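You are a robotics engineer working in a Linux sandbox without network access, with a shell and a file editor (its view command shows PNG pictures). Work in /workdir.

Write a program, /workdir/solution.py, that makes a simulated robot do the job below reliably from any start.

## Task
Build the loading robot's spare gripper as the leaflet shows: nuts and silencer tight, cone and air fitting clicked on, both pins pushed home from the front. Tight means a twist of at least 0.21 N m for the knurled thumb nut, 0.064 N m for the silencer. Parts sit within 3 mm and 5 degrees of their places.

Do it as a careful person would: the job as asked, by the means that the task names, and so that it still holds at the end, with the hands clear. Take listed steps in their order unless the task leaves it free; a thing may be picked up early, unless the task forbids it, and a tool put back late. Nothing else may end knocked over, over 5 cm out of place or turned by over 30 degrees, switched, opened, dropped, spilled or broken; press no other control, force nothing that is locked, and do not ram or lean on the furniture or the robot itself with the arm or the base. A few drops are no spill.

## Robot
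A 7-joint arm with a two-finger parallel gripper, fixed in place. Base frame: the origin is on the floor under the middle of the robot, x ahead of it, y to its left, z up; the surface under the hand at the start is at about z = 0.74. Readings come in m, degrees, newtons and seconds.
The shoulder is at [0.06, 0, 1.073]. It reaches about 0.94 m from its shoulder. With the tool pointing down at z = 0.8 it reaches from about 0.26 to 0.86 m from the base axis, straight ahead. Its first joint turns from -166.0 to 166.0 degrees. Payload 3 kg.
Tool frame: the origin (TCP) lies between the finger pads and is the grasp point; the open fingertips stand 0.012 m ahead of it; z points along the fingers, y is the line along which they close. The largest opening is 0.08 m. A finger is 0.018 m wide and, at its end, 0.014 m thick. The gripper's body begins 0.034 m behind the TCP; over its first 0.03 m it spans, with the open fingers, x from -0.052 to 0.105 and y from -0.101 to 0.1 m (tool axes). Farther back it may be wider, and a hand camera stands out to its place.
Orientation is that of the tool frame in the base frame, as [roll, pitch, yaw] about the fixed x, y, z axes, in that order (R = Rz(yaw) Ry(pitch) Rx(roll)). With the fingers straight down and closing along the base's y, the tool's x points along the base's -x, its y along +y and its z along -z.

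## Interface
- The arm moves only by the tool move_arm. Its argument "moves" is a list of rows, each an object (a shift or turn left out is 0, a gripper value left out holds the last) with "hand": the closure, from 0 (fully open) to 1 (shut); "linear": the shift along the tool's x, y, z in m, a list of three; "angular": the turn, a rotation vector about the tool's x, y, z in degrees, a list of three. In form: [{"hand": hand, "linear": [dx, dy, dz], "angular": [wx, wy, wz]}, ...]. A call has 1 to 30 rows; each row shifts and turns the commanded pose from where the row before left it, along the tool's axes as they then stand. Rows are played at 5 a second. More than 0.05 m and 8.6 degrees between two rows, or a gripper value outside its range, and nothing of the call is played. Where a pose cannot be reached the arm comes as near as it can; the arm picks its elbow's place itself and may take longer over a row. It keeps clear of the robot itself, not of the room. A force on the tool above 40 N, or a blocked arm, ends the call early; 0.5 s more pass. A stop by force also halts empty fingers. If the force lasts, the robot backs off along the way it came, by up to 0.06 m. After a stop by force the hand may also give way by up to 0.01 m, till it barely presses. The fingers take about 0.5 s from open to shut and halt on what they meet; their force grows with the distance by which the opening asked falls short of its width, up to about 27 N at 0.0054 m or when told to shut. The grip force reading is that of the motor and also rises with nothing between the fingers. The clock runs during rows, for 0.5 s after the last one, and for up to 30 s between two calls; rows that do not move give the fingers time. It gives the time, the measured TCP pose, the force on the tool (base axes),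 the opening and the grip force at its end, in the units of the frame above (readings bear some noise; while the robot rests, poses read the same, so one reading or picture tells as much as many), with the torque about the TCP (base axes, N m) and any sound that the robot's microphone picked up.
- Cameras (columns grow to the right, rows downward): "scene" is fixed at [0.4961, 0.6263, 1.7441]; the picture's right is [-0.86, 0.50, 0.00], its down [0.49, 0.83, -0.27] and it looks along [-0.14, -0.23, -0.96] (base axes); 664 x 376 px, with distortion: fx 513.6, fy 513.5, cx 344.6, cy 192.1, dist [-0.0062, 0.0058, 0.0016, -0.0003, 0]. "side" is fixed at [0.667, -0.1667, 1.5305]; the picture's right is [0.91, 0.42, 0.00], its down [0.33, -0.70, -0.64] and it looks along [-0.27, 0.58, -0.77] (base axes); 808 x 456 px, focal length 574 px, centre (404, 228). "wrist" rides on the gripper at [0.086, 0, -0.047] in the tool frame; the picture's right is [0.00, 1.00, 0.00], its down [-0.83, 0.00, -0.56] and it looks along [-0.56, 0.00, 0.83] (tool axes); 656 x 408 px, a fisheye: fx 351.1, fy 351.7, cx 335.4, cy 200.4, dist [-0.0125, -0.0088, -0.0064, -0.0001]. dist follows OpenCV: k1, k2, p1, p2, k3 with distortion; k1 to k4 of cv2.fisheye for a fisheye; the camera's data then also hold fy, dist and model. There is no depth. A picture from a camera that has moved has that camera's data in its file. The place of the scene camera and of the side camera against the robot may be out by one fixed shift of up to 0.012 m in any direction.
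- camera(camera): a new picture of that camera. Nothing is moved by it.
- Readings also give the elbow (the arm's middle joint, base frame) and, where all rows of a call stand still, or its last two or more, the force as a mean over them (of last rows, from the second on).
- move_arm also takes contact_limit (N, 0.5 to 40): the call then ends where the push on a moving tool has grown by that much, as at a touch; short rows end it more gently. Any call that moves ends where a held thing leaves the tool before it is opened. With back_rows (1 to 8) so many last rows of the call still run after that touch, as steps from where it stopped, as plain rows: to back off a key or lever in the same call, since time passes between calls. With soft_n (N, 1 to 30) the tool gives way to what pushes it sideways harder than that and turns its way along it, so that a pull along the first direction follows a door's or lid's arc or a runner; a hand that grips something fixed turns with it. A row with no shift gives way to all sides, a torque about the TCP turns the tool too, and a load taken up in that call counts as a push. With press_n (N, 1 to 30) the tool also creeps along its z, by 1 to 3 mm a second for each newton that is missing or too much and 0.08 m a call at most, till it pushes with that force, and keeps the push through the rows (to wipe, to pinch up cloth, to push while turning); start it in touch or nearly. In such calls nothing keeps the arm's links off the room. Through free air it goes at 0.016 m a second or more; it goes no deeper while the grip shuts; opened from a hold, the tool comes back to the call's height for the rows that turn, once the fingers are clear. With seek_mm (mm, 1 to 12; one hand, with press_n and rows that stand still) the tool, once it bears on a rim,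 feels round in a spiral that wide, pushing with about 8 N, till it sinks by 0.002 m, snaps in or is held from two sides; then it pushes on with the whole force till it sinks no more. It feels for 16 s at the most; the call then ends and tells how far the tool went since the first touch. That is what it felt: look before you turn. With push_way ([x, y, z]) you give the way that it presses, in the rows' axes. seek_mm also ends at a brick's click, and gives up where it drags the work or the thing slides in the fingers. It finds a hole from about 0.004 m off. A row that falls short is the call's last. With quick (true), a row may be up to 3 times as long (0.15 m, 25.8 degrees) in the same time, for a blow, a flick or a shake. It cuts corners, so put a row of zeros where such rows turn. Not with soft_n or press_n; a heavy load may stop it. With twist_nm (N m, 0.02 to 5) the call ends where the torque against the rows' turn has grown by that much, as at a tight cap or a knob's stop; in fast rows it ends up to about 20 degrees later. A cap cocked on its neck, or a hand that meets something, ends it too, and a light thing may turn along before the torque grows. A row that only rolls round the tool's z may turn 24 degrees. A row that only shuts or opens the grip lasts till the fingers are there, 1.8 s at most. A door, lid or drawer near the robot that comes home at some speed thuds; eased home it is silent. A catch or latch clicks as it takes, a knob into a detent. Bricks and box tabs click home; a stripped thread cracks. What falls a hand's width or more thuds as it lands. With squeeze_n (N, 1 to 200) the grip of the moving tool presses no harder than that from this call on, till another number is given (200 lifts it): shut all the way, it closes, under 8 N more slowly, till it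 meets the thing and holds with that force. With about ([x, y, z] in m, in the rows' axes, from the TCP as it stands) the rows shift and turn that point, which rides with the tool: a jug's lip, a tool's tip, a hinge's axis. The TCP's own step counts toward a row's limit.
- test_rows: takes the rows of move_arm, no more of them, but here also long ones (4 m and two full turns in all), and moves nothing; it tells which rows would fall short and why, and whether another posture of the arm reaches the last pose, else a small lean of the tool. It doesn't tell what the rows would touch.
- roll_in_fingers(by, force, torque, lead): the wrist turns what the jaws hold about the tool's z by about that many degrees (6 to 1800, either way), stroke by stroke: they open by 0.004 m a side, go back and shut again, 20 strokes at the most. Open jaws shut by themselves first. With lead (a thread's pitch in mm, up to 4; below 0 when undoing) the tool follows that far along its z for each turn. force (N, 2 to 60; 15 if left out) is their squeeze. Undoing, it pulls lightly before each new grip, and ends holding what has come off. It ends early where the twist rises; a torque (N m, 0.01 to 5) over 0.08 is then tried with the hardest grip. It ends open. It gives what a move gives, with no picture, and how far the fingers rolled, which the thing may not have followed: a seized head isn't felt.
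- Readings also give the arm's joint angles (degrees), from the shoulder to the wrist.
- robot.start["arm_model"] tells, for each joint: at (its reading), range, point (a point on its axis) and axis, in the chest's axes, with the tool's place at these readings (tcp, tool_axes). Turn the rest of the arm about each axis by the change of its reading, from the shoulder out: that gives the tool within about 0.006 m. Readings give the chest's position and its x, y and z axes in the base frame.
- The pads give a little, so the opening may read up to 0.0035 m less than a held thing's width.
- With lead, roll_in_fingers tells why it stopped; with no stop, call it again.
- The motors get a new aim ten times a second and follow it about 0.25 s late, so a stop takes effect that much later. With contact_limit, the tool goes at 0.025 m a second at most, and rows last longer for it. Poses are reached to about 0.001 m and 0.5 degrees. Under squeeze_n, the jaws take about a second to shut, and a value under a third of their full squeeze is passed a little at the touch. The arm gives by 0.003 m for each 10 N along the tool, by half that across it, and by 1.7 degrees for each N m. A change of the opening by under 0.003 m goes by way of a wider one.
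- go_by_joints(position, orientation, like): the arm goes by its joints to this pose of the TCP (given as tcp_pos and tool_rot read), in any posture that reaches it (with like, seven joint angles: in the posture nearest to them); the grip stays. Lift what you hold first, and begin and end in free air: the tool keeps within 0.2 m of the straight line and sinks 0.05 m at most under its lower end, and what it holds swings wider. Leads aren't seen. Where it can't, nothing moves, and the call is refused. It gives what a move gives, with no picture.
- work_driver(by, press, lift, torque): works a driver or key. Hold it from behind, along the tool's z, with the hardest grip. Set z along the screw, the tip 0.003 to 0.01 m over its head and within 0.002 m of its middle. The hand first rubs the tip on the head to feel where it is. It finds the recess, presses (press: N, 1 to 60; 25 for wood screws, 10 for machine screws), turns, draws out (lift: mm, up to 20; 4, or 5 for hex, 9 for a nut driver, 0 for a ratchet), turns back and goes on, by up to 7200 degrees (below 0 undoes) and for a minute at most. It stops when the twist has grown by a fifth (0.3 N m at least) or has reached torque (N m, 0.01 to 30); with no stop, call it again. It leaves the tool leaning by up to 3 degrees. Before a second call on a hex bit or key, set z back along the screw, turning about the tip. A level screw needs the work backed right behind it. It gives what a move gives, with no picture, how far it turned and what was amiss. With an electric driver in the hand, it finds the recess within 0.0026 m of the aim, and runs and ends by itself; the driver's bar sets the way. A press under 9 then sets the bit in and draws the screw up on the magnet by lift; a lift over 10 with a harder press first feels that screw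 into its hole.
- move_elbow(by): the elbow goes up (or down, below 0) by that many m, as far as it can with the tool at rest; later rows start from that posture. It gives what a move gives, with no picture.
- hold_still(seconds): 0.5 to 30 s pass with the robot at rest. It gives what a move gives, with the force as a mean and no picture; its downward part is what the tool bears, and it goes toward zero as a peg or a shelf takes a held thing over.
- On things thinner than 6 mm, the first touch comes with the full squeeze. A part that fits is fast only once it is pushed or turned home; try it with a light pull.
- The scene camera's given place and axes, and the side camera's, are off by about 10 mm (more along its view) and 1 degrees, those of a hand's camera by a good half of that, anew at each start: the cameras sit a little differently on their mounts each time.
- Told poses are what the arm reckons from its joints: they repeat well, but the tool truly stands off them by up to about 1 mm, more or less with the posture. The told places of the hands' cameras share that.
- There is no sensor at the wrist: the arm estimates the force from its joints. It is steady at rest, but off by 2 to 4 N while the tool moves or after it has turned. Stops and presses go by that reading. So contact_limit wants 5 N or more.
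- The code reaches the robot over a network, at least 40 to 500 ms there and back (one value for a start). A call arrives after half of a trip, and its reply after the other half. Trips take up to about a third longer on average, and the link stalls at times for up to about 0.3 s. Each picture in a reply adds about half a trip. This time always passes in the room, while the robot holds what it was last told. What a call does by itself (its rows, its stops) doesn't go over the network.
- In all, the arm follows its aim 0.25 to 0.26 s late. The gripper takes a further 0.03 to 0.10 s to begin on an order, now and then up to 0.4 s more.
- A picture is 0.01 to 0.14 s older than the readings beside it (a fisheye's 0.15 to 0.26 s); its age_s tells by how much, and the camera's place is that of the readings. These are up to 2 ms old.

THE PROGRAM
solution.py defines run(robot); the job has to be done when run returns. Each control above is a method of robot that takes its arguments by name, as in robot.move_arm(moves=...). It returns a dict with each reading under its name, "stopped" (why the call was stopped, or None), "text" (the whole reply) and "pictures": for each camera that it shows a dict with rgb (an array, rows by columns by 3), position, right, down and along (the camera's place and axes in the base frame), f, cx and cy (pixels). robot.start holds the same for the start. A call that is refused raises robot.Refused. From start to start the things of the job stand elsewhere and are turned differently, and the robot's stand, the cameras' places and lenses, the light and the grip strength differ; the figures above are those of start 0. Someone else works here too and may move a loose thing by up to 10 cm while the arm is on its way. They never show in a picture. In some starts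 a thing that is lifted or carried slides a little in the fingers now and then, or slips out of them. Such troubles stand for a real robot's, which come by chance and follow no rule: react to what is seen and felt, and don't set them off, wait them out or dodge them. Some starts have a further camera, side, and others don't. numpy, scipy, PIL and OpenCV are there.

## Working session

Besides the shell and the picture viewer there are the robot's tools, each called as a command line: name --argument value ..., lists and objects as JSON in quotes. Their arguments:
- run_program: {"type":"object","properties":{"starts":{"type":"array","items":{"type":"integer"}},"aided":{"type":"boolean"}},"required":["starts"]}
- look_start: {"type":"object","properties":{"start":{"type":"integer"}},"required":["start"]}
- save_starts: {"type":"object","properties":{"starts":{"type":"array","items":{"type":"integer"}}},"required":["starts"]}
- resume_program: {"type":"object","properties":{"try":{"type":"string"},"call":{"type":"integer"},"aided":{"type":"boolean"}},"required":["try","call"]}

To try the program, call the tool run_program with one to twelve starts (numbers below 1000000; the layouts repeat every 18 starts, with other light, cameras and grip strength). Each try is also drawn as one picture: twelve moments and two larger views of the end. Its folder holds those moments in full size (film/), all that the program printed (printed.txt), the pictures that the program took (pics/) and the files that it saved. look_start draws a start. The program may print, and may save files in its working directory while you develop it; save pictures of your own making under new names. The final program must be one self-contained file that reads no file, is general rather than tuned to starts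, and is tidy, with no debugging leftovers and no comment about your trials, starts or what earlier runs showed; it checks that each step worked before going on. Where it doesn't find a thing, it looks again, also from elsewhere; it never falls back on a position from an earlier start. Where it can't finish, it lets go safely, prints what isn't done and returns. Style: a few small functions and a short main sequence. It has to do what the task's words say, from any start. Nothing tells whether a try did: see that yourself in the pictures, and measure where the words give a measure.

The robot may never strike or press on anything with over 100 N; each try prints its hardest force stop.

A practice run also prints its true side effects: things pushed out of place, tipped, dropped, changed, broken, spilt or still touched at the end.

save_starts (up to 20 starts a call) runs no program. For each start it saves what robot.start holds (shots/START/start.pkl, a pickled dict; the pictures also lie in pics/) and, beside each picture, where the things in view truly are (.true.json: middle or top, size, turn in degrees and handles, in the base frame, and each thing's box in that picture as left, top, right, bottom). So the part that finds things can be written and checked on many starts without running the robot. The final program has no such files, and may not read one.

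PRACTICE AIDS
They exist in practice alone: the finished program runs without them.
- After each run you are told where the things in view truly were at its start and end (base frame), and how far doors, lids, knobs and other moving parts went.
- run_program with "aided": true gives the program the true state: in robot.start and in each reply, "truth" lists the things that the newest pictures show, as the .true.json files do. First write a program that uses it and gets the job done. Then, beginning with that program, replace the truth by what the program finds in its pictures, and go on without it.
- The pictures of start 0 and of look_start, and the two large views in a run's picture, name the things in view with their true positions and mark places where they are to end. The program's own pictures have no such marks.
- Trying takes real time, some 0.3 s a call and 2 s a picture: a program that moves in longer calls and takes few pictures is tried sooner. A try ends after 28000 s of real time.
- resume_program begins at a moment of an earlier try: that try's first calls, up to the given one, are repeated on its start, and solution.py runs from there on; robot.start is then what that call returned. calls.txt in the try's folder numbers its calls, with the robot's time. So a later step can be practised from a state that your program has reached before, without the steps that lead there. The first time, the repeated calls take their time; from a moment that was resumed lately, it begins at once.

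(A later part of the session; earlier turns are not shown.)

run_program --starts '[199,200,201,202,203,204,205,206,207,208,209,211]' --aided true

```text
start 199: the program ran to its end; ended at 2745 s after 1348 calls; force stops 1, the hardest at 42 N; side effects: grip pin0 on the floor; picture: runs/016_start199/film.png
truly, at the start (base frame, m): seal collar middle [0.714, 0.063, 0.744], turned 9.0 degrees; cylinder barrel middle [0.612, -0.156, 0.769], turned -158.0 degrees; piston middle [0.775, -0.081, 0.796], turned -87.0 degrees; return spring middle [0.369, -0.255, 0.756], turned 178.0 degrees; gripper head middle [0.384, -0.151, 0.758], turned -129.0 degrees; rod bush middle [0.662, -0.202, 0.759], turned -90.0 degrees; gripper jaw middle [0.488, -0.512, 0.782], turned -12.0 degrees; lock pin middle [0.269, -0.353, 0.756], turned -135.0 degrees; jaw pad middle [0.518, -0.462, 0.757], turned 150.0 degrees; gripper jaw middle [0.149, -0.387, 0.782], turned -80.0 degrees; lock pin middle [0.227, -0.395, 0.756], turned -135.0 degrees; jaw pad middle [0.426, -0.62, 0.757], turned 175.0 degrees; drive cone middle [0.722, -0.148, 0.754], turned -144.0 degrees; knurled thumb nut middle [0.546, -0.08, 0.75], turned -112.0 degrees; knurled thumb nut middle [0.619, -0.033, 0.75], turned -127.0 degrees; air fitting middle [0.332, -0.573, 0.765], turned -135.0 degrees
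truly, at the end (base frame, m): seal collar middle [0.491, -0.307, 0.776], turned -12.0 degrees; cylinder barrel middle [0.492, -0.307, 0.809], turned -153.0 degrees; piston middle [0.492, -0.307, 0.844], turned -116.0 degrees; return spring middle [0.492, -0.306, 0.818], turned -175.0 degrees; gripper head middle [0.492, -0.307, 0.857], turned -135.0 degrees; rod bush middle [0.492, -0.307, 0.86], turned -24.0 degrees; gripper jaw middle [0.469, -0.329, 0.895], turned 45.0 degrees; lock pin middle [0.278, -0.096, 0.008], turned -71.0 degrees; jaw pad middle [0.55, -0.431, 0.759], turned 153.0 degrees; gripper jaw middle [0.514, -0.286, 0.895], turned 45.0 degrees; lock pin middle [0.505, -0.276, 0.864], turned 42.0 degrees; jaw pad middle [0.511, -0.442, 0.757], turned -1.0 degrees; drive cone middle [0.492, -0.307, 0.9], turned -59.0 degrees; knurled thumb nut middle [0.435, -0.364, 0.863], turned -11.0 degrees; knurled thumb nut middle [0.548, -0.251, 0.863], turned -72.0 degrees; air fitting middle [0.496, -0.227, 0.781], turned -160.0 degrees
Trying again: the collar slipped out of the fingers.
Trying again: the spring slipped out of the fingers.
Trying again: the nut slipped out of the fingers.
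Trying again: the nut slipped out of the fingers.
Trying again: the cone slipped out of the fingers.
Trying again: the jaw slipped out of the fingers.
Trying again: the jaw has swung too far in the fingers.
Trying again: the arm did not get to where it was sent.
Trying again: the pin slipped out of the fingers.
Trying again: the pin slipped out of the fingers.
Trying again: the pad slipped out of the fingers.
Trying again: the fingers cannot get at the pad.
Trying again: the fingers cannot get at the pad.
Trying again: the fingers cannot get at the pad.
Trying again: the fingers cannot get at the pad.
Trying again: the fingers cannot get at the pad.
Trying again: the fingers cannot get at the pad.
Trying again: the fingers cannot get at the pad.
Trying again: the fingers cannot get at the pad.
Trying again: the fingers cannot get at the pad.
Trying again: the fingers cannot get at the pad.
Trying again: the fingers cannot get at the pad.
Trying again: the fingers cannot get at the pad.
Trying again: the fingers cannot get at the pad.
Trying again: the fingers cannot get at the pad.
Trying again: the fingers cannot get at the pad.
Trying again: the fingers cannot get at the pad.
Trying again: the fingers cannot get at the pad.
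Trying again: the fingers cannot get at the pad.
Trying again: the fingers cannot get at the pad.
The gripper is built.

start 200: the program ran to its end; ended at 1999 s after 896 calls; force stops 0; side effects: none; picture: runs/016_start200/film.png
truly, at the start (base frame, m): seal collar middle [0.139, 0.669, 0.744], turned 139.0 degrees; cylinder barrel middle [0.203, 0.624, 0.769], turned 89.0 degrees; piston middle [0.405, 0.69, 0.796], turned -61.0 degrees; return spring middle [0.069, 0.528, 0.756], turned -132.0 degrees; gripper head middle [0.247, 0.357, 0.758], turned -41.0 degrees; rod bush middle [0.262, 0.438, 0.759], turned 75.0 degrees; gripper jaw middle [0.749, 0.296, 0.782], turned -83.0 degrees; lock pin middle [0.419, 0.258, 0.756], turned 90.0 degrees; jaw pad middle [0.492, 0.542, 0.757], turned -173.0 degrees; gripper jaw middle [0.493, 0.359, 0.782], turned -170.0 degrees; lock pin middle [0.466, 0.227, 0.756], turned -45.0 degrees; jaw pad middle [0.484, 0.12, 0.757], turned 144.0 degrees; drive cone middle [0.216, 0.779, 0.754], turned 170.0 degrees; knurled thumb nut middle [0.124, 0.598, 0.75], turned -63.0 degrees; knurled thumb nut middle [0.044, 0.679, 0.75], turned 107.0 degrees; air fitting middle [0.643, 0.332, 0.765], turned -45.0 degrees
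truly, at the end (base frame, m): seal collar middle [0.379, 0.491, 0.776], turned 104.0 degrees; cylinder barrel middle [0.378, 0.492, 0.809], turned 83.0 degrees; piston middle [0.378, 0.491, 0.844], turned -64.0 degrees; return spring middle [0.398, 0.794, 0.75], turned 10.0 degrees; gripper head middle [0.379, 0.491, 0.857], turned -45.0 degrees; rod bush middle [0.379, 0.492, 0.86], turned 179.0 degrees; gripper jaw middle [0.749, 0.296, 0.782], turned -83.0 degrees; lock pin middle [0.419, 0.258, 0.756], turned 90.0 degrees; jaw pad middle [0.492, 0.542, 0.757], turned -173.0 degrees; gripper jaw middle [0.493, 0.359, 0.782], turned -170.0 degrees; lock pin middle [0.466, 0.227, 0.756], turned -45.0 degrees; jaw pad middle [0.484, 0.12, 0.757], turned 144.0 degrees; drive cone middle [0.271, 0.383, 0.754], turned 32.0 degrees; knurled thumb nut middle [0.322, 0.548, 0.863], turned -20.0 degrees; knurled thumb nut middle [0.435, 0.435, 0.863], turned 161.0 degrees; air fitting middle [0.298, 0.496, 0.781], turned -158.0 degrees
Trying again: the collar slipped out of the fingers.
Trying again: the spring slipped out of the fingers.
Trying again: the fingers cannot get at the spring.
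Trying again: the fingers cannot get at the spring.
Trying again: the fingers cannot get at the spring.
Trying again: the fingers cannot get at the spring.
Trying again: the fingers cannot get at the spring.
Trying again: the fingers cannot get at the spring.
Trying again: the fingers cannot get at the spring.
Trying again: the fingers cannot get at the spring.
Trying again: the fingers cannot get at the spring.
Trying again: the fingers did not close on the nut.
Trying again: the bush slipped out of the fingers.
Trying again: the cone slipped out of the fingers.
Trying again: the cone has swung too far in the fingers.
Trying again: the arm did not get to where it was sent.
Trying again: the arm did not get to where it was sent.
Trying again: the arm did not get to where it was sent.
Trying again: the arm did not get to where it was sent.
Trying again: the arm did not get to where it was sent.
Trying again: the arm did not get to where it was sent.
Trying again: the arm did not get to where it was sent.
Trying again: the arm did not get to where it was sent.
Trying again: the arm did not get to where it was sent.
Trying again: the arm did not get to where it was sent.
Trying again: the arm did not get to where it was sent.
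Trying again: the arm did not get to where it was sent.
Trying again: the arm did not get to where it was sent.
Trying again: the arm did not get to where it was sent.
Trying again: the arm did not get to where it was sent.
Trying again: the arm did not get to where it was sent.
Trying again: the arm did not get to where it was sent.
Trying again: the arm did not get to where it was sent.
Stopped: gave up. Not fitted: jaw, jaw, pin, pin, pad, pad.

start 201: the program ran to its end; ended at 964 s after 419 calls; force stops 1, the hardest at 40 N; side effects: none; picture: runs/016_start201/film.png
truly, at the start (base frame, m): seal collar middle [-0.007, 0.56, 0.744], turned -60.0 degrees; cylinder barrel middle [0.288, 0.585, 0.769], turned 31.0 degrees; piston middle [0.432, 0.477, 0.796], turned 124.0 degrees; return spring middle [0.371, 0.508, 0.756], turned -125.0 degrees; gripper head middle [0.318, 0.239, 0.758], turned -45.0 degrees; rod bush middle [0.168, 0.441, 0.759], turned 31.0 degrees; gripper jaw middle [0.476, 0.206, 0.782], turned 53.0 degrees; lock pin middle [0.424, 0.128, 0.756], turned -45.0 degrees; jaw pad middle [0.742, 0.339, 0.757], turned -69.0 degrees; gripper jaw middle [0.572, 0.126, 0.782], turned 17.0 degrees; lock pin middle [0.466, 0.085, 0.756], turned -45.0 degrees; jaw pad middle [0.573, 0.346, 0.757], turned 59.0 degrees; drive cone middle [0.135, 0.494, 0.754], turned -19.0 degrees; knurled thumb nut middle [0.094, 0.433, 0.75], turned -34.0 degrees; knurled thumb nut middle [0.048, 0.511, 0.75], turned -92.0 degrees; air fitting middle [0.646, 0.21, 0.762], turned -137.0 degrees
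truly, at the end (base frame, m): seal collar middle [0.378, 0.349, 0.776], turned -95.0 degrees; cylinder barrel middle [0.419, 0.407, 0.776], turned -90.0 degrees; piston middle [0.456, 0.434, 0.762], turned 140.0 degrees; return spring middle [0.435, 0.419, 0.768], turned -52.0 degrees; gripper head middle [0.465, 0.44, 0.762], turned -53.0 degrees; rod bush middle [0.168, 0.441, 0.759], turned 31.0 degrees; gripper jaw middle [0.476, 0.206, 0.782], turned 53.0 degrees; lock pin middle [0.424, 0.128, 0.756], turned -45.0 degrees; jaw pad middle [0.742, 0.339, 0.757], turned -69.0 degrees; gripper jaw middle [0.572, 0.126, 0.782], turned 17.0 degrees; lock pin middle [0.466, 0.085, 0.756], turned -45.0 degrees; jaw pad middle [0.573, 0.346, 0.757], turned 59.0 degrees; drive cone middle [0.135, 0.494, 0.754], turned -19.0 degrees; knurled thumb nut middle [0.094, 0.433, 0.75], turned -34.0 degrees; knurled thumb nut middle [0.048, 0.511, 0.75], turned -92.0 degrees; air fitting middle [0.298, 0.354, 0.781], turned -43.0 degrees
Trying again: the silencer slipped out of the fingers.
Trying again: the spring slipped out of the fingers.
Trying again: the head slipped out of the fingers.
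Trying again: the fingers cannot get at the head.
Trying again: the fingers cannot get at the head.
Trying again: the fingers cannot get at the head.
Trying again: the fingers cannot get at the head.
Trying again: the fingers cannot get at the head.
Trying again: the fingers cannot get at the head.
Trying again: the fingers cannot get at the head.
Trying again: the fingers cannot get at the head.
Trying again: the fingers cannot get at the head.
Stopped: gave up. Not fitted: head, nut, nut, bush, cone, jaw, jaw, pin, pin, pad, pad.

start 202: the program ran to its end; ended at 3707 s after 1414 calls; force stops 0; side effects: none; picture: runs/016_start202/film.png
truly, at the start (base frame, m): seal collar middle [0.475, 0.551, 0.744], turned -165.0 degrees; cylinder barrel middle [0.565, 0.34, 0.769], turned -88.0 degrees; piston middle [0.473, 0.238, 0.796], turned -55.0 degrees; return spring middle [0.57, 0.281, 0.756], turned 43.0 degrees; gripper head middle [0.727, 0.097, 0.758], turned 98.0 degrees; rod bush middle [0.694, 0.248, 0.759], turned 143.0 degrees; gripper jaw middle [0.782, -0.197, 0.782], turned 40.0 degrees; lock pin middle [0.49, -0.06, 0.756], turned -90.0 degrees; jaw pad middle [0.505, -0.253, 0.757], turned 172.0 degrees; gripper jaw middle [0.66, -0.135, 0.786], turned -72.0 degrees; lock pin middle [0.492, -0.112, 0.756], turned -123.0 degrees; jaw pad middle [0.52, -0.179, 0.757], turned 136.0 degrees; drive cone middle [0.618, 0.452, 0.754], turned -91.0 degrees; knurled thumb nut middle [0.485, 0.411, 0.75], turned -103.0 degrees; knurled thumb nut middle [0.567, 0.509, 0.75], turned -96.0 degrees; air fitting middle [0.69, -0.17, 0.765], turned -90.0 degrees
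truly, at the end (base frame, m): 
Trying again: the silencer slipped out of the fingers.
Trying again: the fingers cannot get at the silencer.
Trying again: the fingers cannot get at the silencer.
Trying again: the fingers cannot get at the silencer.
Trying again: the fingers cannot get at the silencer.
Trying again: the fingers cannot get at the silencer.
Trying again: the fingers cannot get at the silencer.
Trying again: the fingers cannot get at the silencer.
Trying again: the fingers cannot get at the silencer.
Trying again: the fingers cannot get at the silencer.
Trying again: the piston slipped out of the fingers.
Trying again: the spring slipped out of the fingers.
Trying again: the nut slipped out of the fingers.
Trying again: the jaw slipped out of the fingers.
Trying again: the pad slipped out of the fingers.
Trying again: the fingers met something over the pad.
Trying again: the pad does not go into its place.
Trying again: the pad does not go into its place.
Trying again: the pad does not go into its place.
Trying again: the pad does not go into its place.
Trying again: the pad does not go into its place.
Trying again: the pad does not go into its place.
Trying again: the pad does not go into its place.
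Trying again: the pad does not go into its place.
The gripper is built.

start 203: the program ran to its end; ended at 1700 s after 826 calls; force stops 0; side effects: none; picture: runs/016_start203/film.png
truly, at the start (base frame, m): seal collar middle [0.096, 0.732, 0.744], turned -133.0 degrees; cylinder barrel middle [0.34, 0.738, 0.769], turned -57.0 degrees; piston middle [0.266, 0.659, 0.796], turned -114.0 degrees; return spring middle [0.175, 0.505, 0.756], turned -71.0 degrees; gripper head middle [0.337, 0.391, 0.758], turned 130.0 degrees; rod bush middle [0.234, 0.509, 0.759], turned 161.0 degrees; gripper jaw middle [0.627, 0.506, 0.782], turned 106.0 degrees; lock pin middle [0.494, 0.269, 0.756], turned -45.0 degrees; jaw pad middle [0.548, 0.54, 0.757], turned -6.0 degrees; gripper jaw middle [0.605, 0.568, 0.782], turned 14.0 degrees; lock pin middle [0.537, 0.227, 0.756], turned -45.0 degrees; jaw pad middle [0.422, 0.644, 0.757], turned 65.0 degrees; drive cone middle [0.306, 0.622, 0.754], turned -51.0 degrees; knurled thumb nut middle [0.144, 0.549, 0.75], turned -9.0 degrees; knurled thumb nut middle [0.125, 0.611, 0.75], turned -57.0 degrees; air fitting middle [0.714, 0.332, 0.765], turned -45.0 degrees
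truly, at the end (base frame, m): seal collar middle [0.449, 0.492, 0.776], turned -158.0 degrees; cylinder barrel middle [0.449, 0.492, 0.809], turned -50.0 degrees; piston middle [0.45, 0.492, 0.844], turned -130.0 degrees; return spring middle [0.449, 0.492, 0.818], turned -111.0 degrees; gripper head middle [0.449, 0.492, 0.857], turned 135.0 degrees; rod bush middle [0.449, 0.493, 0.86], turned 179.0 degrees; gripper jaw middle [0.511, 0.707, 0.745], turned 30.0 degrees; lock pin middle [0.494, 0.269, 0.756], turned -45.0 degrees; jaw pad middle [0.548, 0.54, 0.757], turned -6.0 degrees; gripper jaw middle [0.427, 0.514, 0.895], turned 135.0 degrees; lock pin middle [0.537, 0.227, 0.756], turned -45.0 degrees; jaw pad middle [0.422, 0.644, 0.757], turned 65.0 degrees; drive cone middle [0.45, 0.492, 0.9], turned -144.0 degrees; knurled thumb nut middle [0.506, 0.435, 0.863], turned -153.0 degrees; knurled thumb nut middle [0.392, 0.548, 0.863], turned -11.0 degrees; air fitting middle [0.368, 0.496, 0.781], turned 5.0 degrees
Trying again: the head slipped out of the fingers.
Trying again: the nut slipped out of the fingers.
Trying again: the nut slipped out of the fingers.
Trying again: the cone slipped out of the fingers.
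Trying again: the jaw slipped out of the fingers.
Trying again: the fingers cannot get at the jaw.
Trying again: the fingers cannot get at the jaw.
Trying again: the fingers cannot get at the jaw.
Trying again: the fingers cannot get at the jaw.
Trying again: the fingers cannot get at the jaw.
Trying again: the fingers cannot get at the jaw.
Trying again: the fingers cannot get at the jaw.
Trying again: the fingers cannot get at the jaw.
Trying again: the fingers cannot get at the jaw.
Trying again: the fingers cannot get at the jaw.
Stopped: gave up. Not fitted: jaw, pin, pin, pad, pad.

start 204: the program ran to its end; ended at 1024 s after 490 calls; force stops 0; side effects: none; picture: runs/016_start204/film.png
truly, at the start (base frame, m): seal collar middle [0.215, 0.584, 0.744], turned 132.0 degrees; cylinder barrel middle [0.53, 0.483, 0.769], turned -12.0 degrees; piston middle [0.418, 0.602, 0.796], turned -167.0 degrees; return spring middle [0.385, 0.33, 0.756], turned 170.0 degrees; gripper head middle [0.192, 0.458, 0.758], turned 124.0 degrees; rod bush middle [0.334, 0.697, 0.759], turned 87.0 degrees; gripper jaw middle [0.472, 0.523, 0.782], turned 62.0 degrees; lock pin middle [0.424, 0.269, 0.756], turned -45.0 degrees; jaw pad middle [0.513, 0.16, 0.757], turned 130.0 degrees; gripper jaw middle [0.506, 0.368, 0.782], turned 131.0 degrees; lock pin middle [0.466, 0.227, 0.756], turned -45.0 degrees; jaw pad middle [0.302, 0.364, 0.757], turned -68.0 degrees; drive cone middle [0.205, 0.8, 0.754], turned -7.0 degrees; knurled thumb nut middle [0.119, 0.635, 0.75], turned -62.0 degrees; knurled thumb nut middle [0.125, 0.761, 0.75], turned -5.0 degrees; air fitting middle [0.657, 0.3, 0.752], turned -167.0 degrees
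truly, at the end (base frame, m): seal collar middle [0.378, 0.491, 0.776], turned -49.0 degrees; cylinder barrel middle [0.379, 0.492, 0.809], turned -10.0 degrees; piston middle [0.379, 0.491, 0.844], turned -180.0 degrees; return spring middle [0.379, 0.49, 0.818], turned -147.0 degrees; gripper head middle [0.233, 0.431, 0.762], turned 145.0 degrees; rod bush middle [0.334, 0.697, 0.759], turned 87.0 degrees; gripper jaw middle [0.472, 0.523, 0.782], turned 62.0 degrees; lock pin middle [0.424, 0.269, 0.756], turned -45.0 degrees; jaw pad middle [0.513, 0.16, 0.757], turned 130.0 degrees; gripper jaw middle [0.506, 0.368, 0.782], turned 131.0 degrees; lock pin middle [0.466, 0.227, 0.756], turned -45.0 degrees; jaw pad middle [0.285, 0.351, 0.757], turned -58.0 degrees; drive cone middle [0.205, 0.8, 0.754], turned -7.0 degrees; knurled thumb nut middle [0.119, 0.635, 0.75], turned -62.0 degrees; knurled thumb nut middle [0.125, 0.761, 0.75], turned -5.0 degrees; air fitting middle [0.298, 0.496, 0.781], turned 174.0 degrees
Trying again: the fitting slipped out of the fingers.
Trying again: the collar slipped out of the fingers.
Trying again: the piston slipped out of the fingers.
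Trying again: the head slipped out of the fingers.
Trying again: the fingers met something over the head.
Trying again: the fingers met something over the head.
Trying again: the fingers met something over the head.
Trying again: the fingers met something over the head.
Trying again: the fingers met something over the head.
Trying again: the fingers met something over the head.
Trying again: the fingers met something over the head.
Trying again: the fingers did not close on the head.
Trying again: the fingers met something over the head.
Stopped: gave up. Not fitted: head, nut, nut, bush, cone, jaw, jaw, pin, pin, pad, pad.

start 205: the program ran to its end; ended at 3230 s after 1494 calls; force stops 2, the hardest at 40 N; side effects: grip pin1 on the floor; picture: runs/016_start205/film.png
truly, at the start (base frame, m): seal collar middle [0.008, 0.755, 0.744], turned 168.0 degrees; cylinder barrel middle [0.115, 0.527, 0.769], turned -153.0 degrees; piston middle [-0.055, 0.677, 0.796], turned 79.0 degrees; return spring middle [0.379, 0.362, 0.756], turned 109.0 degrees; gripper head middle [0.219, 0.345, 0.758], turned -43.0 degrees; rod bush middle [0.256, 0.668, 0.759], turned -175.0 degrees; gripper jaw middle [0.533, 0.328, 0.786], turned 66.0 degrees; lock pin middle [0.353, 0.269, 0.756], turned -45.0 degrees; jaw pad middle [0.487, 0.255, 0.757], turned -63.0 degrees; gripper jaw middle [0.469, 0.52, 0.782], turned 83.0 degrees; lock pin middle [0.395, 0.227, 0.756], turned -45.0 degrees; jaw pad middle [0.368, 0.601, 0.757], turned 23.0 degrees; drive cone middle [0.133, 0.765, 0.754], turned 151.0 degrees; knurled thumb nut middle [0.146, 0.664, 0.75], turned -26.0 degrees; knurled thumb nut middle [-0.028, 0.599, 0.75], turned -74.0 degrees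; air fitting middle [0.6, 0.363, 0.748], turned -48.0 degrees
truly, at the end (base frame, m): seal collar middle [0.308, 0.492, 0.776], turned 90.0 degrees; cylinder barrel middle [0.308, 0.491, 0.809], turned 85.0 degrees; piston middle [0.308, 0.491, 0.844], turned 48.0 degrees; return spring middle [0.309, 0.491, 0.818], turned 52.0 degrees; gripper head middle [0.308, 0.491, 0.857], turned -45.0 degrees; rod bush middle [0.308, 0.491, 0.86], turned -107.0 degrees; gripper jaw middle [0.287, 0.513, 0.895], turned 135.0 degrees; lock pin middle [0.278, 0.504, 0.864], turned -43.0 degrees; jaw pad middle [0.33, 0.469, 0.925], turned 135.0 degrees; gripper jaw middle [0.33, 0.469, 0.895], turned 135.0 degrees; lock pin middle [0.059, 0.28, 0.008], turned -80.0 degrees; jaw pad middle [0.287, 0.513, 0.925], turned 135.0 degrees; drive cone middle [0.308, 0.491, 0.9], turned -149.0 degrees; knurled thumb nut middle [0.251, 0.548, 0.863], turned -6.0 degrees; knurled thumb nut middle [0.181, 0.551, 0.753], turned -19.0 degrees; air fitting middle [0.227, 0.496, 0.781], turned -56.0 degrees
Trying again: the collar slipped out of the fingers.
Trying again: the barrel slipped out of the fingers.
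Trying again: the piston slipped out of the fingers.
Trying again: the head slipped out of the fingers.
Trying again: the nut slipped out of the fingers.
Trying again: the fingers met something over the nut.
Trying again: the fingers met something over the nut.
Trying again: the fingers met something over the nut.
Trying again: the fingers met something over the nut.
Trying again: the fingers met something over the nut.
Trying again: the fingers met something over the nut.
Trying again: the fingers met something over the nut.
Trying again: the fingers met something over the nut.
Trying again: the fingers met something over the nut.
Trying again: the fingers met something over the nut.
Trying again: the bush slipped out of the fingers.
Trying again: the bush slipped out of the fingers.
Trying again: the bush slipped out of the fingers.
Trying again: the cone slipped out of the fingers.
Trying again: the jaw slipped out of the fingers.
Trying again: the jaw slipped out of the fingers.
Trying again: the pin slipped out of the fingers.
Trying again: the pin is not to be found.
Trying again: the pad slipped out of the fingers.
Trying again: the pad slipped out of the fingers.
The gripper is built.

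start 206: the program ran to its end; ended at 3150 s after 1402 calls; force stops 0; side effects: none; picture: runs/016_start206/film.png
truly, at the start (base frame, m): seal collar middle [0.691, 0.482, 0.744], turned 170.0 degrees; cylinder barrel middle [0.586, 0.345, 0.769], turned 70.0 degrees; piston middle [0.693, 0.331, 0.796], turned -109.0 degrees; return spring middle [0.373, 0.528, 0.756], turned 151.0 degrees; gripper head middle [0.418, 0.168, 0.758], turned 93.0 degrees; rod bush middle [0.351, 0.266, 0.759], turned -159.0 degrees; gripper jaw middle [0.481, -0.224, 0.782], turned 104.0 degrees; lock pin middle [0.44, -0.059, 0.756], turned -90.0 degrees; jaw pad middle [0.528, -0.1, 0.757], turned 132.0 degrees; gripper jaw middle [0.665, 0.138, 0.782], turned -107.0 degrees; lock pin middle [0.44, -0.119, 0.756], turned -90.0 degrees; jaw pad middle [0.565, -0.162, 0.757], turned -85.0 degrees; drive cone middle [0.52, 0.404, 0.754], turned -88.0 degrees; knurled thumb nut middle [0.488, 0.285, 0.75], turned -74.0 degrees; knurled thumb nut middle [0.448, 0.443, 0.75], turned -103.0 degrees; air fitting middle [0.64, -0.17, 0.765], turned -90.0 degrees
truly, at the end (base frame, m): seal collar middle [0.565, 0.129, 0.776], turned -147.0 degrees; cylinder barrel middle [0.566, 0.13, 0.809], turned 64.0 degrees; piston middle [0.566, 0.129, 0.844], turned -163.0 degrees; return spring middle [0.565, 0.13, 0.818], turned 117.0 degrees; gripper head middle [0.566, 0.129, 0.857], turned 90.0 degrees; rod bush middle [0.566, 0.13, 0.86], turned 21.0 degrees; gripper jaw middle [0.566, 0.098, 0.895], turned 90.0 degrees; lock pin middle [0.553, 0.098, 0.864], turned -88.0 degrees; jaw pad middle [0.566, 0.161, 0.925], turned 90.0 degrees; gripper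 jaw middle [0.566, 0.16, 0.895], turned 90.0 degrees; lock pin middle [0.553, 0.161, 0.864], turned -93.0 degrees; jaw pad middle [0.764, 0.076, 0.748], turned 49.0 degrees; drive cone middle [0.566, 0.129, 0.9], turned 175.0 degrees; knurled thumb nut middle [0.565, 0.21, 0.863], turned 65.0 degrees; knurled thumb nut middle [0.565, 0.05, 0.863], turned -41.0 degrees; air fitting middle [0.641, 0.197, 0.748], turned 18.0 degrees
Trying again: the arm did not get to where it was sent.
Trying again: the fingers cannot get at the fitting.
Trying again: the fingers cannot get at the fitting.
Trying again: the fingers cannot get at the fitting.
Trying again: the fingers cannot get at the fitting.
Trying again: the fingers cannot get at the fitting.
Trying again: the fingers cannot get at the fitting.
Trying again: the fingers cannot get at the fitting.
Trying again: the fingers cannot get at the fitting.
Trying again: the fingers cannot get at the fitting.
Trying again: the piston slipped out of the fingers.
Trying again: the head slipped out of the fingers.
Trying again: the nut slipped out of the fingers.
Trying again: the nut slipped out of the fingers.
Trying again: the bush slipped out of the fingers.
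Trying again: the cone slipped out of the fingers.
Trying again: the jaw slipped out of the fingers.
Trying again: the jaw has swung too far in the fingers.
Trying again: the pad slipped out of the fingers.
Trying again: the fingers cannot get at the pad.
Trying again: the fingers cannot get at the pad.
Trying again: the fingers cannot get at the pad.
Trying again: the fingers cannot get at the pad.
Trying again: the fingers cannot get at the pad.
Trying again: the fingers cannot get at the pad.
Trying again: the fingers cannot get at the pad.
Trying again: the fingers cannot get at the pad.
Trying again: the fingers cannot get at the pad.
Trying again: the fingers cannot get at the pad.
The gripper is built.

start 207: the program ran to its end; ended at 1932 s after 835 calls; force stops 2, the hardest at 40 N; side effects: none; picture: runs/016_start207/film.png
truly, at the start (base frame, m): seal collar middle [0.148, 0.703, 0.744], turned -72.0 degrees; cylinder barrel middle [0.126, 0.432, 0.769], turned 13.0 degrees; piston middle [0.418, 0.571, 0.796], turned -21.0 degrees; return spring middle [0.354, 0.603, 0.756], turned -147.0 degrees; gripper head middle [0.292, 0.289, 0.758], turned -38.0 degrees; rod bush middle [0.27, 0.544, 0.759], turned 157.0 degrees; gripper jaw middle [0.713, 0.353, 0.782], turned -170.0 degrees; lock pin middle [0.424, 0.199, 0.756], turned -45.0 degrees; jaw pad middle [0.235, 0.507, 0.757], turned -111.0 degrees; gripper jaw middle [0.394, 0.125, 0.782], turned 25.0 degrees; lock pin middle [0.466, 0.156, 0.756], turned -45.0 degrees; jaw pad middle [0.617, 0.135, 0.757], turned 5.0 degrees; drive cone middle [0.252, 0.608, 0.754], turned -24.0 degrees; knurled thumb nut middle [0.045, 0.473, 0.75], turned -39.0 degrees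; knurled thumb nut middle [0.179, 0.543, 0.75], turned -57.0 degrees; air fitting middle [0.666, 0.297, 0.748], turned 135.0 degrees
truly, at the end (base frame, m): seal collar middle [0.378, 0.42, 0.776], turned -94.0 degrees; cylinder barrel middle [0.378, 0.42, 0.809], turned 5.0 degrees; piston middle [0.378, 0.42, 0.844], turned -37.0 degrees; return spring middle [0.377, 0.421, 0.818], turned 168.0 degrees; gripper head middle [0.379, 0.42, 0.857], turned -44.0 degrees; rod bush middle [0.378, 0.42, 0.86], turned -120.0 degrees; gripper jaw middle [0.409, 0.263, 0.745], turned -136.0 degrees; lock pin middle [0.419, 0.187, 0.755], turned 125.0 degrees; jaw pad middle [0.235, 0.507, 0.757], turned -111.0 degrees; gripper jaw middle [0.357, 0.442, 0.895], turned 136.0 degrees; lock pin middle [0.466, 0.156, 0.756], turned -45.0 degrees; jaw pad middle [0.617, 0.135, 0.757], turned 5.0 degrees; drive cone middle [0.378, 0.42, 0.9], turned -61.0 degrees; knurled thumb nut middle [0.383, 0.149, 0.754], turned 75.0 degrees; knurled thumb nut middle [0.322, 0.477, 0.863], turned -43.0 degrees; air fitting middle [0.298, 0.425, 0.781], turned 93.0 degrees
Trying again: the fitting slipped out of the fingers.
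Trying again: the head slipped out of the fingers.
Trying again: the nut slipped out of the fingers.
Trying again: the nut slipped out of the fingers.
Trying again: the fingers cannot get at the nut.
Trying again: the fingers cannot get at the nut.
Trying again: the fingers cannot get at the nut.
Trying again: the fingers cannot get at the nut.
Trying again: the fingers cannot get at the nut.
Trying again: the fingers cannot get at the nut.
Trying again: the fingers cannot get at the nut.
Trying again: the fingers cannot get at the nut.
Trying again: the fingers cannot get at the nut.
Trying again: the bush slipped out of the fingers.
Trying again: the cone slipped out of the fingers.
Trying again: the jaw slipped out of the fingers.
Trying again: the jaw slipped out of the fingers.
Trying again: the fingers cannot get at the jaw.
Trying again: the fingers cannot get at the jaw.
Trying again: the fingers cannot get at the jaw.
Trying again: the fingers cannot get at the jaw.
Trying again: the fingers cannot get at the jaw.
Trying again: the fingers cannot get at the jaw.
Trying again: the fingers cannot get at the jaw.
Trying again: the fingers cannot get at the jaw.
Trying again: the fingers cannot get at the jaw.
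Stopped: gave up. Not fitted: jaw, pin, pin, pad, pad.

start 208: the program ran to its end; ended at 2130 s after 1127 calls; force stops 0; side effects: none; picture: runs/016_start208/film.png
truly, at the start (base frame, m): seal collar middle [0.456, 0.503, 0.744], turned 119.0 degrees; cylinder barrel middle [0.618, 0.23, 0.769], turned 95.0 degrees; piston middle [0.345, 0.474, 0.796], turned -24.0 degrees; return spring middle [0.317, 0.181, 0.756], turned 30.0 degrees; gripper head middle [0.379, 0.138, 0.758], turned -85.0 degrees; rod bush middle [0.588, 0.334, 0.759], turned 2.0 degrees; gripper jaw middle [0.514, -0.182, 0.782], turned -138.0 degrees; lock pin middle [0.39, -0.059, 0.756], turned -90.0 degrees; jaw pad middle [0.662, -0.022, 0.757], turned -125.0 degrees; gripper jaw middle [0.643, 0.056, 0.782], turned 132.0 degrees; lock pin middle [0.39, -0.119, 0.756], turned -90.0 degrees; jaw pad middle [0.613, 0.163, 0.757], turned -40.0 degrees; drive cone middle [0.447, 0.397, 0.754], turned 82.0 degrees; knurled thumb nut middle [0.372, 0.3, 0.75], turned -129.0 degrees; knurled thumb nut middle [0.393, 0.387, 0.75], turned -76.0 degrees; air fitting middle [0.57, -0.161, 0.762], turned 93.0 degrees
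truly, at the end (base frame, m): seal collar middle [0.515, 0.13, 0.776], turned 31.0 degrees; cylinder barrel middle [0.515, 0.13, 0.809], turned 92.0 degrees; piston middle [0.516, 0.13, 0.844], turned -87.0 degrees; return spring middle [0.517, 0.13, 0.818], turned 53.0 degrees; gripper head middle [0.515, 0.13, 0.857], turned -90.0 degrees; rod bush middle [0.516, 0.131, 0.86], turned -89.0 degrees; gripper jaw middle [0.516, 0.099, 0.895], turned -91.0 degrees; lock pin middle [0.503, 0.162, 0.864], turned -92.0 degrees; jaw pad middle [0.516, 0.162, 0.925], turned -90.0 degrees; gripper jaw middle [0.516, 0.161, 0.895], turned -90.0 degrees; lock pin middle [0.11, 0.124, 0.054], turned -117.0 degrees; jaw pad middle [0.516, 0.099, 0.925], turned -91.0 degrees; drive cone middle [0.516, 0.13, 0.9], turned 57.0 degrees; knurled thumb nut middle [0.044, -0.23, 0.059], turned -48.0 degrees; knurled thumb nut middle [0.515, 0.21, 0.863], turned -8.0 degrees; air fitting middle [0.461, 0.19, 0.781], turned 21.0 degrees
Trying again: the silencer slipped out of the fingers.
Trying again: the collar slipped out of the fingers.
Trying again: the barrel slipped out of the fingers.
Trying again: the piston slipped out of the fingers.
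Trying again: the spring slipped out of the fingers.
Trying again: the head slipped out of the fingers.
Trying again: the nut slipped out of the fingers.
Trying again: the bush slipped out of the fingers.
Trying again: the jaw slipped out of the fingers.
Trying again: the pin slipped out of the fingers.
The gripper is built.

start 209: the program ran to its end; ended at 1948 s after 981 calls; force stops 0; side effects: grip jaw0 on the floor; picture: runs/016_start209/film.png
truly, at the start (base frame, m): seal collar middle [0.359, 0.429, 0.744], turned -112.0 degrees; cylinder barrel middle [0.593, -0.028, 0.769], turned -6.0 degrees; piston middle [0.689, 0.124, 0.796], turned 111.0 degrees; return spring middle [0.641, 0.056, 0.756], turned 164.0 degrees; gripper head middle [0.362, 0.142, 0.758], turned -64.0 degrees; rod bush middle [0.567, 0.255, 0.759], turned 7.0 degrees; gripper jaw middle [0.669, -0.014, 0.782], turned -99.0 degrees; lock pin middle [0.39, -0.159, 0.756], turned -90.0 degrees; jaw pad middle [0.733, -0.144, 0.757], turned 46.0 degrees; gripper jaw middle [0.495, -0.297, 0.782], turned 83.0 degrees; lock pin middle [0.39, -0.219, 0.756], turned -90.0 degrees; jaw pad middle [0.507, -0.348, 0.757], turned -17.0 degrees; drive cone middle [0.598, 0.398, 0.754], turned 131.0 degrees; knurled thumb nut middle [0.425, 0.301, 0.75], turned 99.0 degrees; knurled thumb nut middle [0.439, 0.369, 0.75], turned -99.0 degrees; air fitting middle [0.59, -0.27, 0.765], turned -90.0 degrees
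truly, at the end (base frame, m): seal collar middle [0.515, 0.03, 0.776], turned 172.0 degrees; cylinder barrel middle [0.515, 0.031, 0.809], turned 54.0 degrees; piston middle [0.515, 0.03, 0.844], turned 103.0 degrees; return spring middle [0.515, 0.03, 0.818], turned -120.0 degrees; gripper head middle [0.514, 0.031, 0.857], turned -90.0 degrees; rod bush middle [0.515, 0.031, 0.86], turned 52.0 degrees; gripper jaw middle [0.273, -0.092, 0.005], turned -174.0 degrees; lock pin middle [0.39, -0.159, 0.756], turned -90.0 degrees; jaw pad middle [0.733, -0.144, 0.757], turned 46.0 degrees; gripper jaw middle [0.515, 0.062, 0.895], turned -91.0 degrees; lock pin middle [0.39, -0.219, 0.756], turned -90.0 degrees; jaw pad middle [0.507, -0.348, 0.757], turned -17.0 degrees; drive cone middle [0.732, 0.158, 0.753], turned 152.0 degrees; knurled thumb nut middle [0.515, -0.05, 0.863], turned 148.0 degrees; knurled thumb nut middle [0.515, 0.11, 0.863], turned -41.0 degrees; air fitting middle [0.461, 0.09, 0.781], turned -12.0 degrees
Trying again: the collar slipped out of the fingers.
Trying again: the cone slipped out of the fingers.
Trying again: the fingers cannot get at the cone.
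Trying again: the fingers cannot get at the cone.
Trying again: the fingers cannot get at the cone.
Trying again: the fingers cannot get at the cone.
Trying again: the fingers cannot get at the cone.
Trying again: the fingers cannot get at the cone.
Trying again: the fingers cannot get at the cone.
Trying again: the fingers cannot get at the cone.
Trying again: the fingers cannot get at the cone.
Trying again: the jaw slipped out of the fingers.
Trying again: the jaw slipped out of the fingers.
Stopped: gave up. Not fitted: jaw, pin, pin, pad, pad.

start 211: the program ran to its end; ended at 912 s after 562 calls; force stops 0; side effects: grip head on the floor; picture: runs/016_start211/film.png
truly, at the start (base frame, m): seal collar middle [0.408, 0.551, 0.744], turned 96.0 degrees; cylinder barrel middle [0.213, 0.503, 0.769], turned -69.0 degrees; piston middle [0.132, 0.74, 0.796], turned 136.0 degrees; return spring middle [0.08, 0.489, 0.756], turned -161.0 degrees; gripper head middle [0.286, 0.339, 0.758], turned -47.0 degrees; rod bush middle [0.146, 0.58, 0.759], turned 63.0 degrees; gripper jaw middle [0.383, 0.134, 0.782], turned -145.0 degrees; lock pin middle [0.424, 0.199, 0.756], turned -45.0 degrees; jaw pad middle [0.691, 0.377, 0.757], turned -62.0 degrees; gripper jaw middle [0.52, 0.239, 0.782], turned 108.0 degrees; lock pin middle [0.466, 0.156, 0.756], turned -45.0 degrees; jaw pad middle [0.62, 0.178, 0.757], turned 57.0 degrees; drive cone middle [0.161, 0.655, 0.754], turned -43.0 degrees; knurled thumb nut middle [0.154, 0.435, 0.75], turned -50.0 degrees; knurled thumb nut middle [0.049, 0.59, 0.75], turned -60.0 degrees; air fitting middle [0.643, 0.262, 0.765], turned -45.0 degrees
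truly, at the end (base frame, m): seal collar middle [0.378, 0.421, 0.776], turned 111.0 degrees; cylinder barrel middle [0.378, 0.421, 0.809], turned -94.0 degrees; piston middle [0.378, 0.421, 0.844], turned 108.0 degrees; return spring middle [0.378, 0.42, 0.818], turned -165.0 degrees; gripper head middle [0.044, 0.301, 0.018], turned 21.0 degrees; rod bush middle [0.146, 0.58, 0.759], turned 63.0 degrees; gripper jaw middle [0.383, 0.134, 0.782], turned -145.0 degrees; lock pin middle [0.424, 0.199, 0.756], turned -45.0 degrees; jaw pad middle [0.691, 0.377, 0.757], turned -62.0 degrees; gripper jaw middle [0.52, 0.239, 0.782], turned 108.0 degrees; lock pin middle [0.466, 0.156, 0.756], turned -45.0 degrees; jaw pad middle [0.62, 0.178, 0.757], turned 57.0 degrees; drive cone middle [0.161, 0.655, 0.754], turned -43.0 degrees; knurled thumb nut middle [0.154, 0.435, 0.75], turned -50.0 degrees; knurled thumb nut middle [0.049, 0.59, 0.75], turned -60.0 degrees; air fitting middle [0.298, 0.425, 0.781], turned 11.0 degrees
Trying again: the silencer slipped out of the fingers.
Trying again: the silencer slipped out of the fingers.
Trying again: the piston slipped out of the fingers.
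Trying again: the head slipped out of the fingers.
Stopped: gave up. Not fitted: head, nut, nut, bush, cone, jaw, jaw, pin, pin, pad, pad.
```

```bash
cd /workdir && cp -r src bak/src_016 && ls runs | tail -30 && wc -l src/*.py
```

```text
014_start42
014_start43
014_start44
014_start46
014_start48
014_start50
014_start51
014_start52
015_start109
015_start111
015_start113
015_start117
015_start119
015_start120
015_start121
015_start123
015_start124
015_start125
016_start199
016_start200
016_start201
016_start202
016_start203
016_start204
016_start205
016_start206
016_start207
016_start208
016_start209
016_start211
  184 src/a_geom.py
   73 src/b_parts.py
  192 src/c_view.py
  166 src/d_arm.py
  113 src/e_base.py
  240 src/f_find.py
   25 src/g_steps.py
  174 src/h_plan.py
  126 src/i_cell.py
  197 src/j_handle.py
  209 src/k_build.py
 1699 total
```

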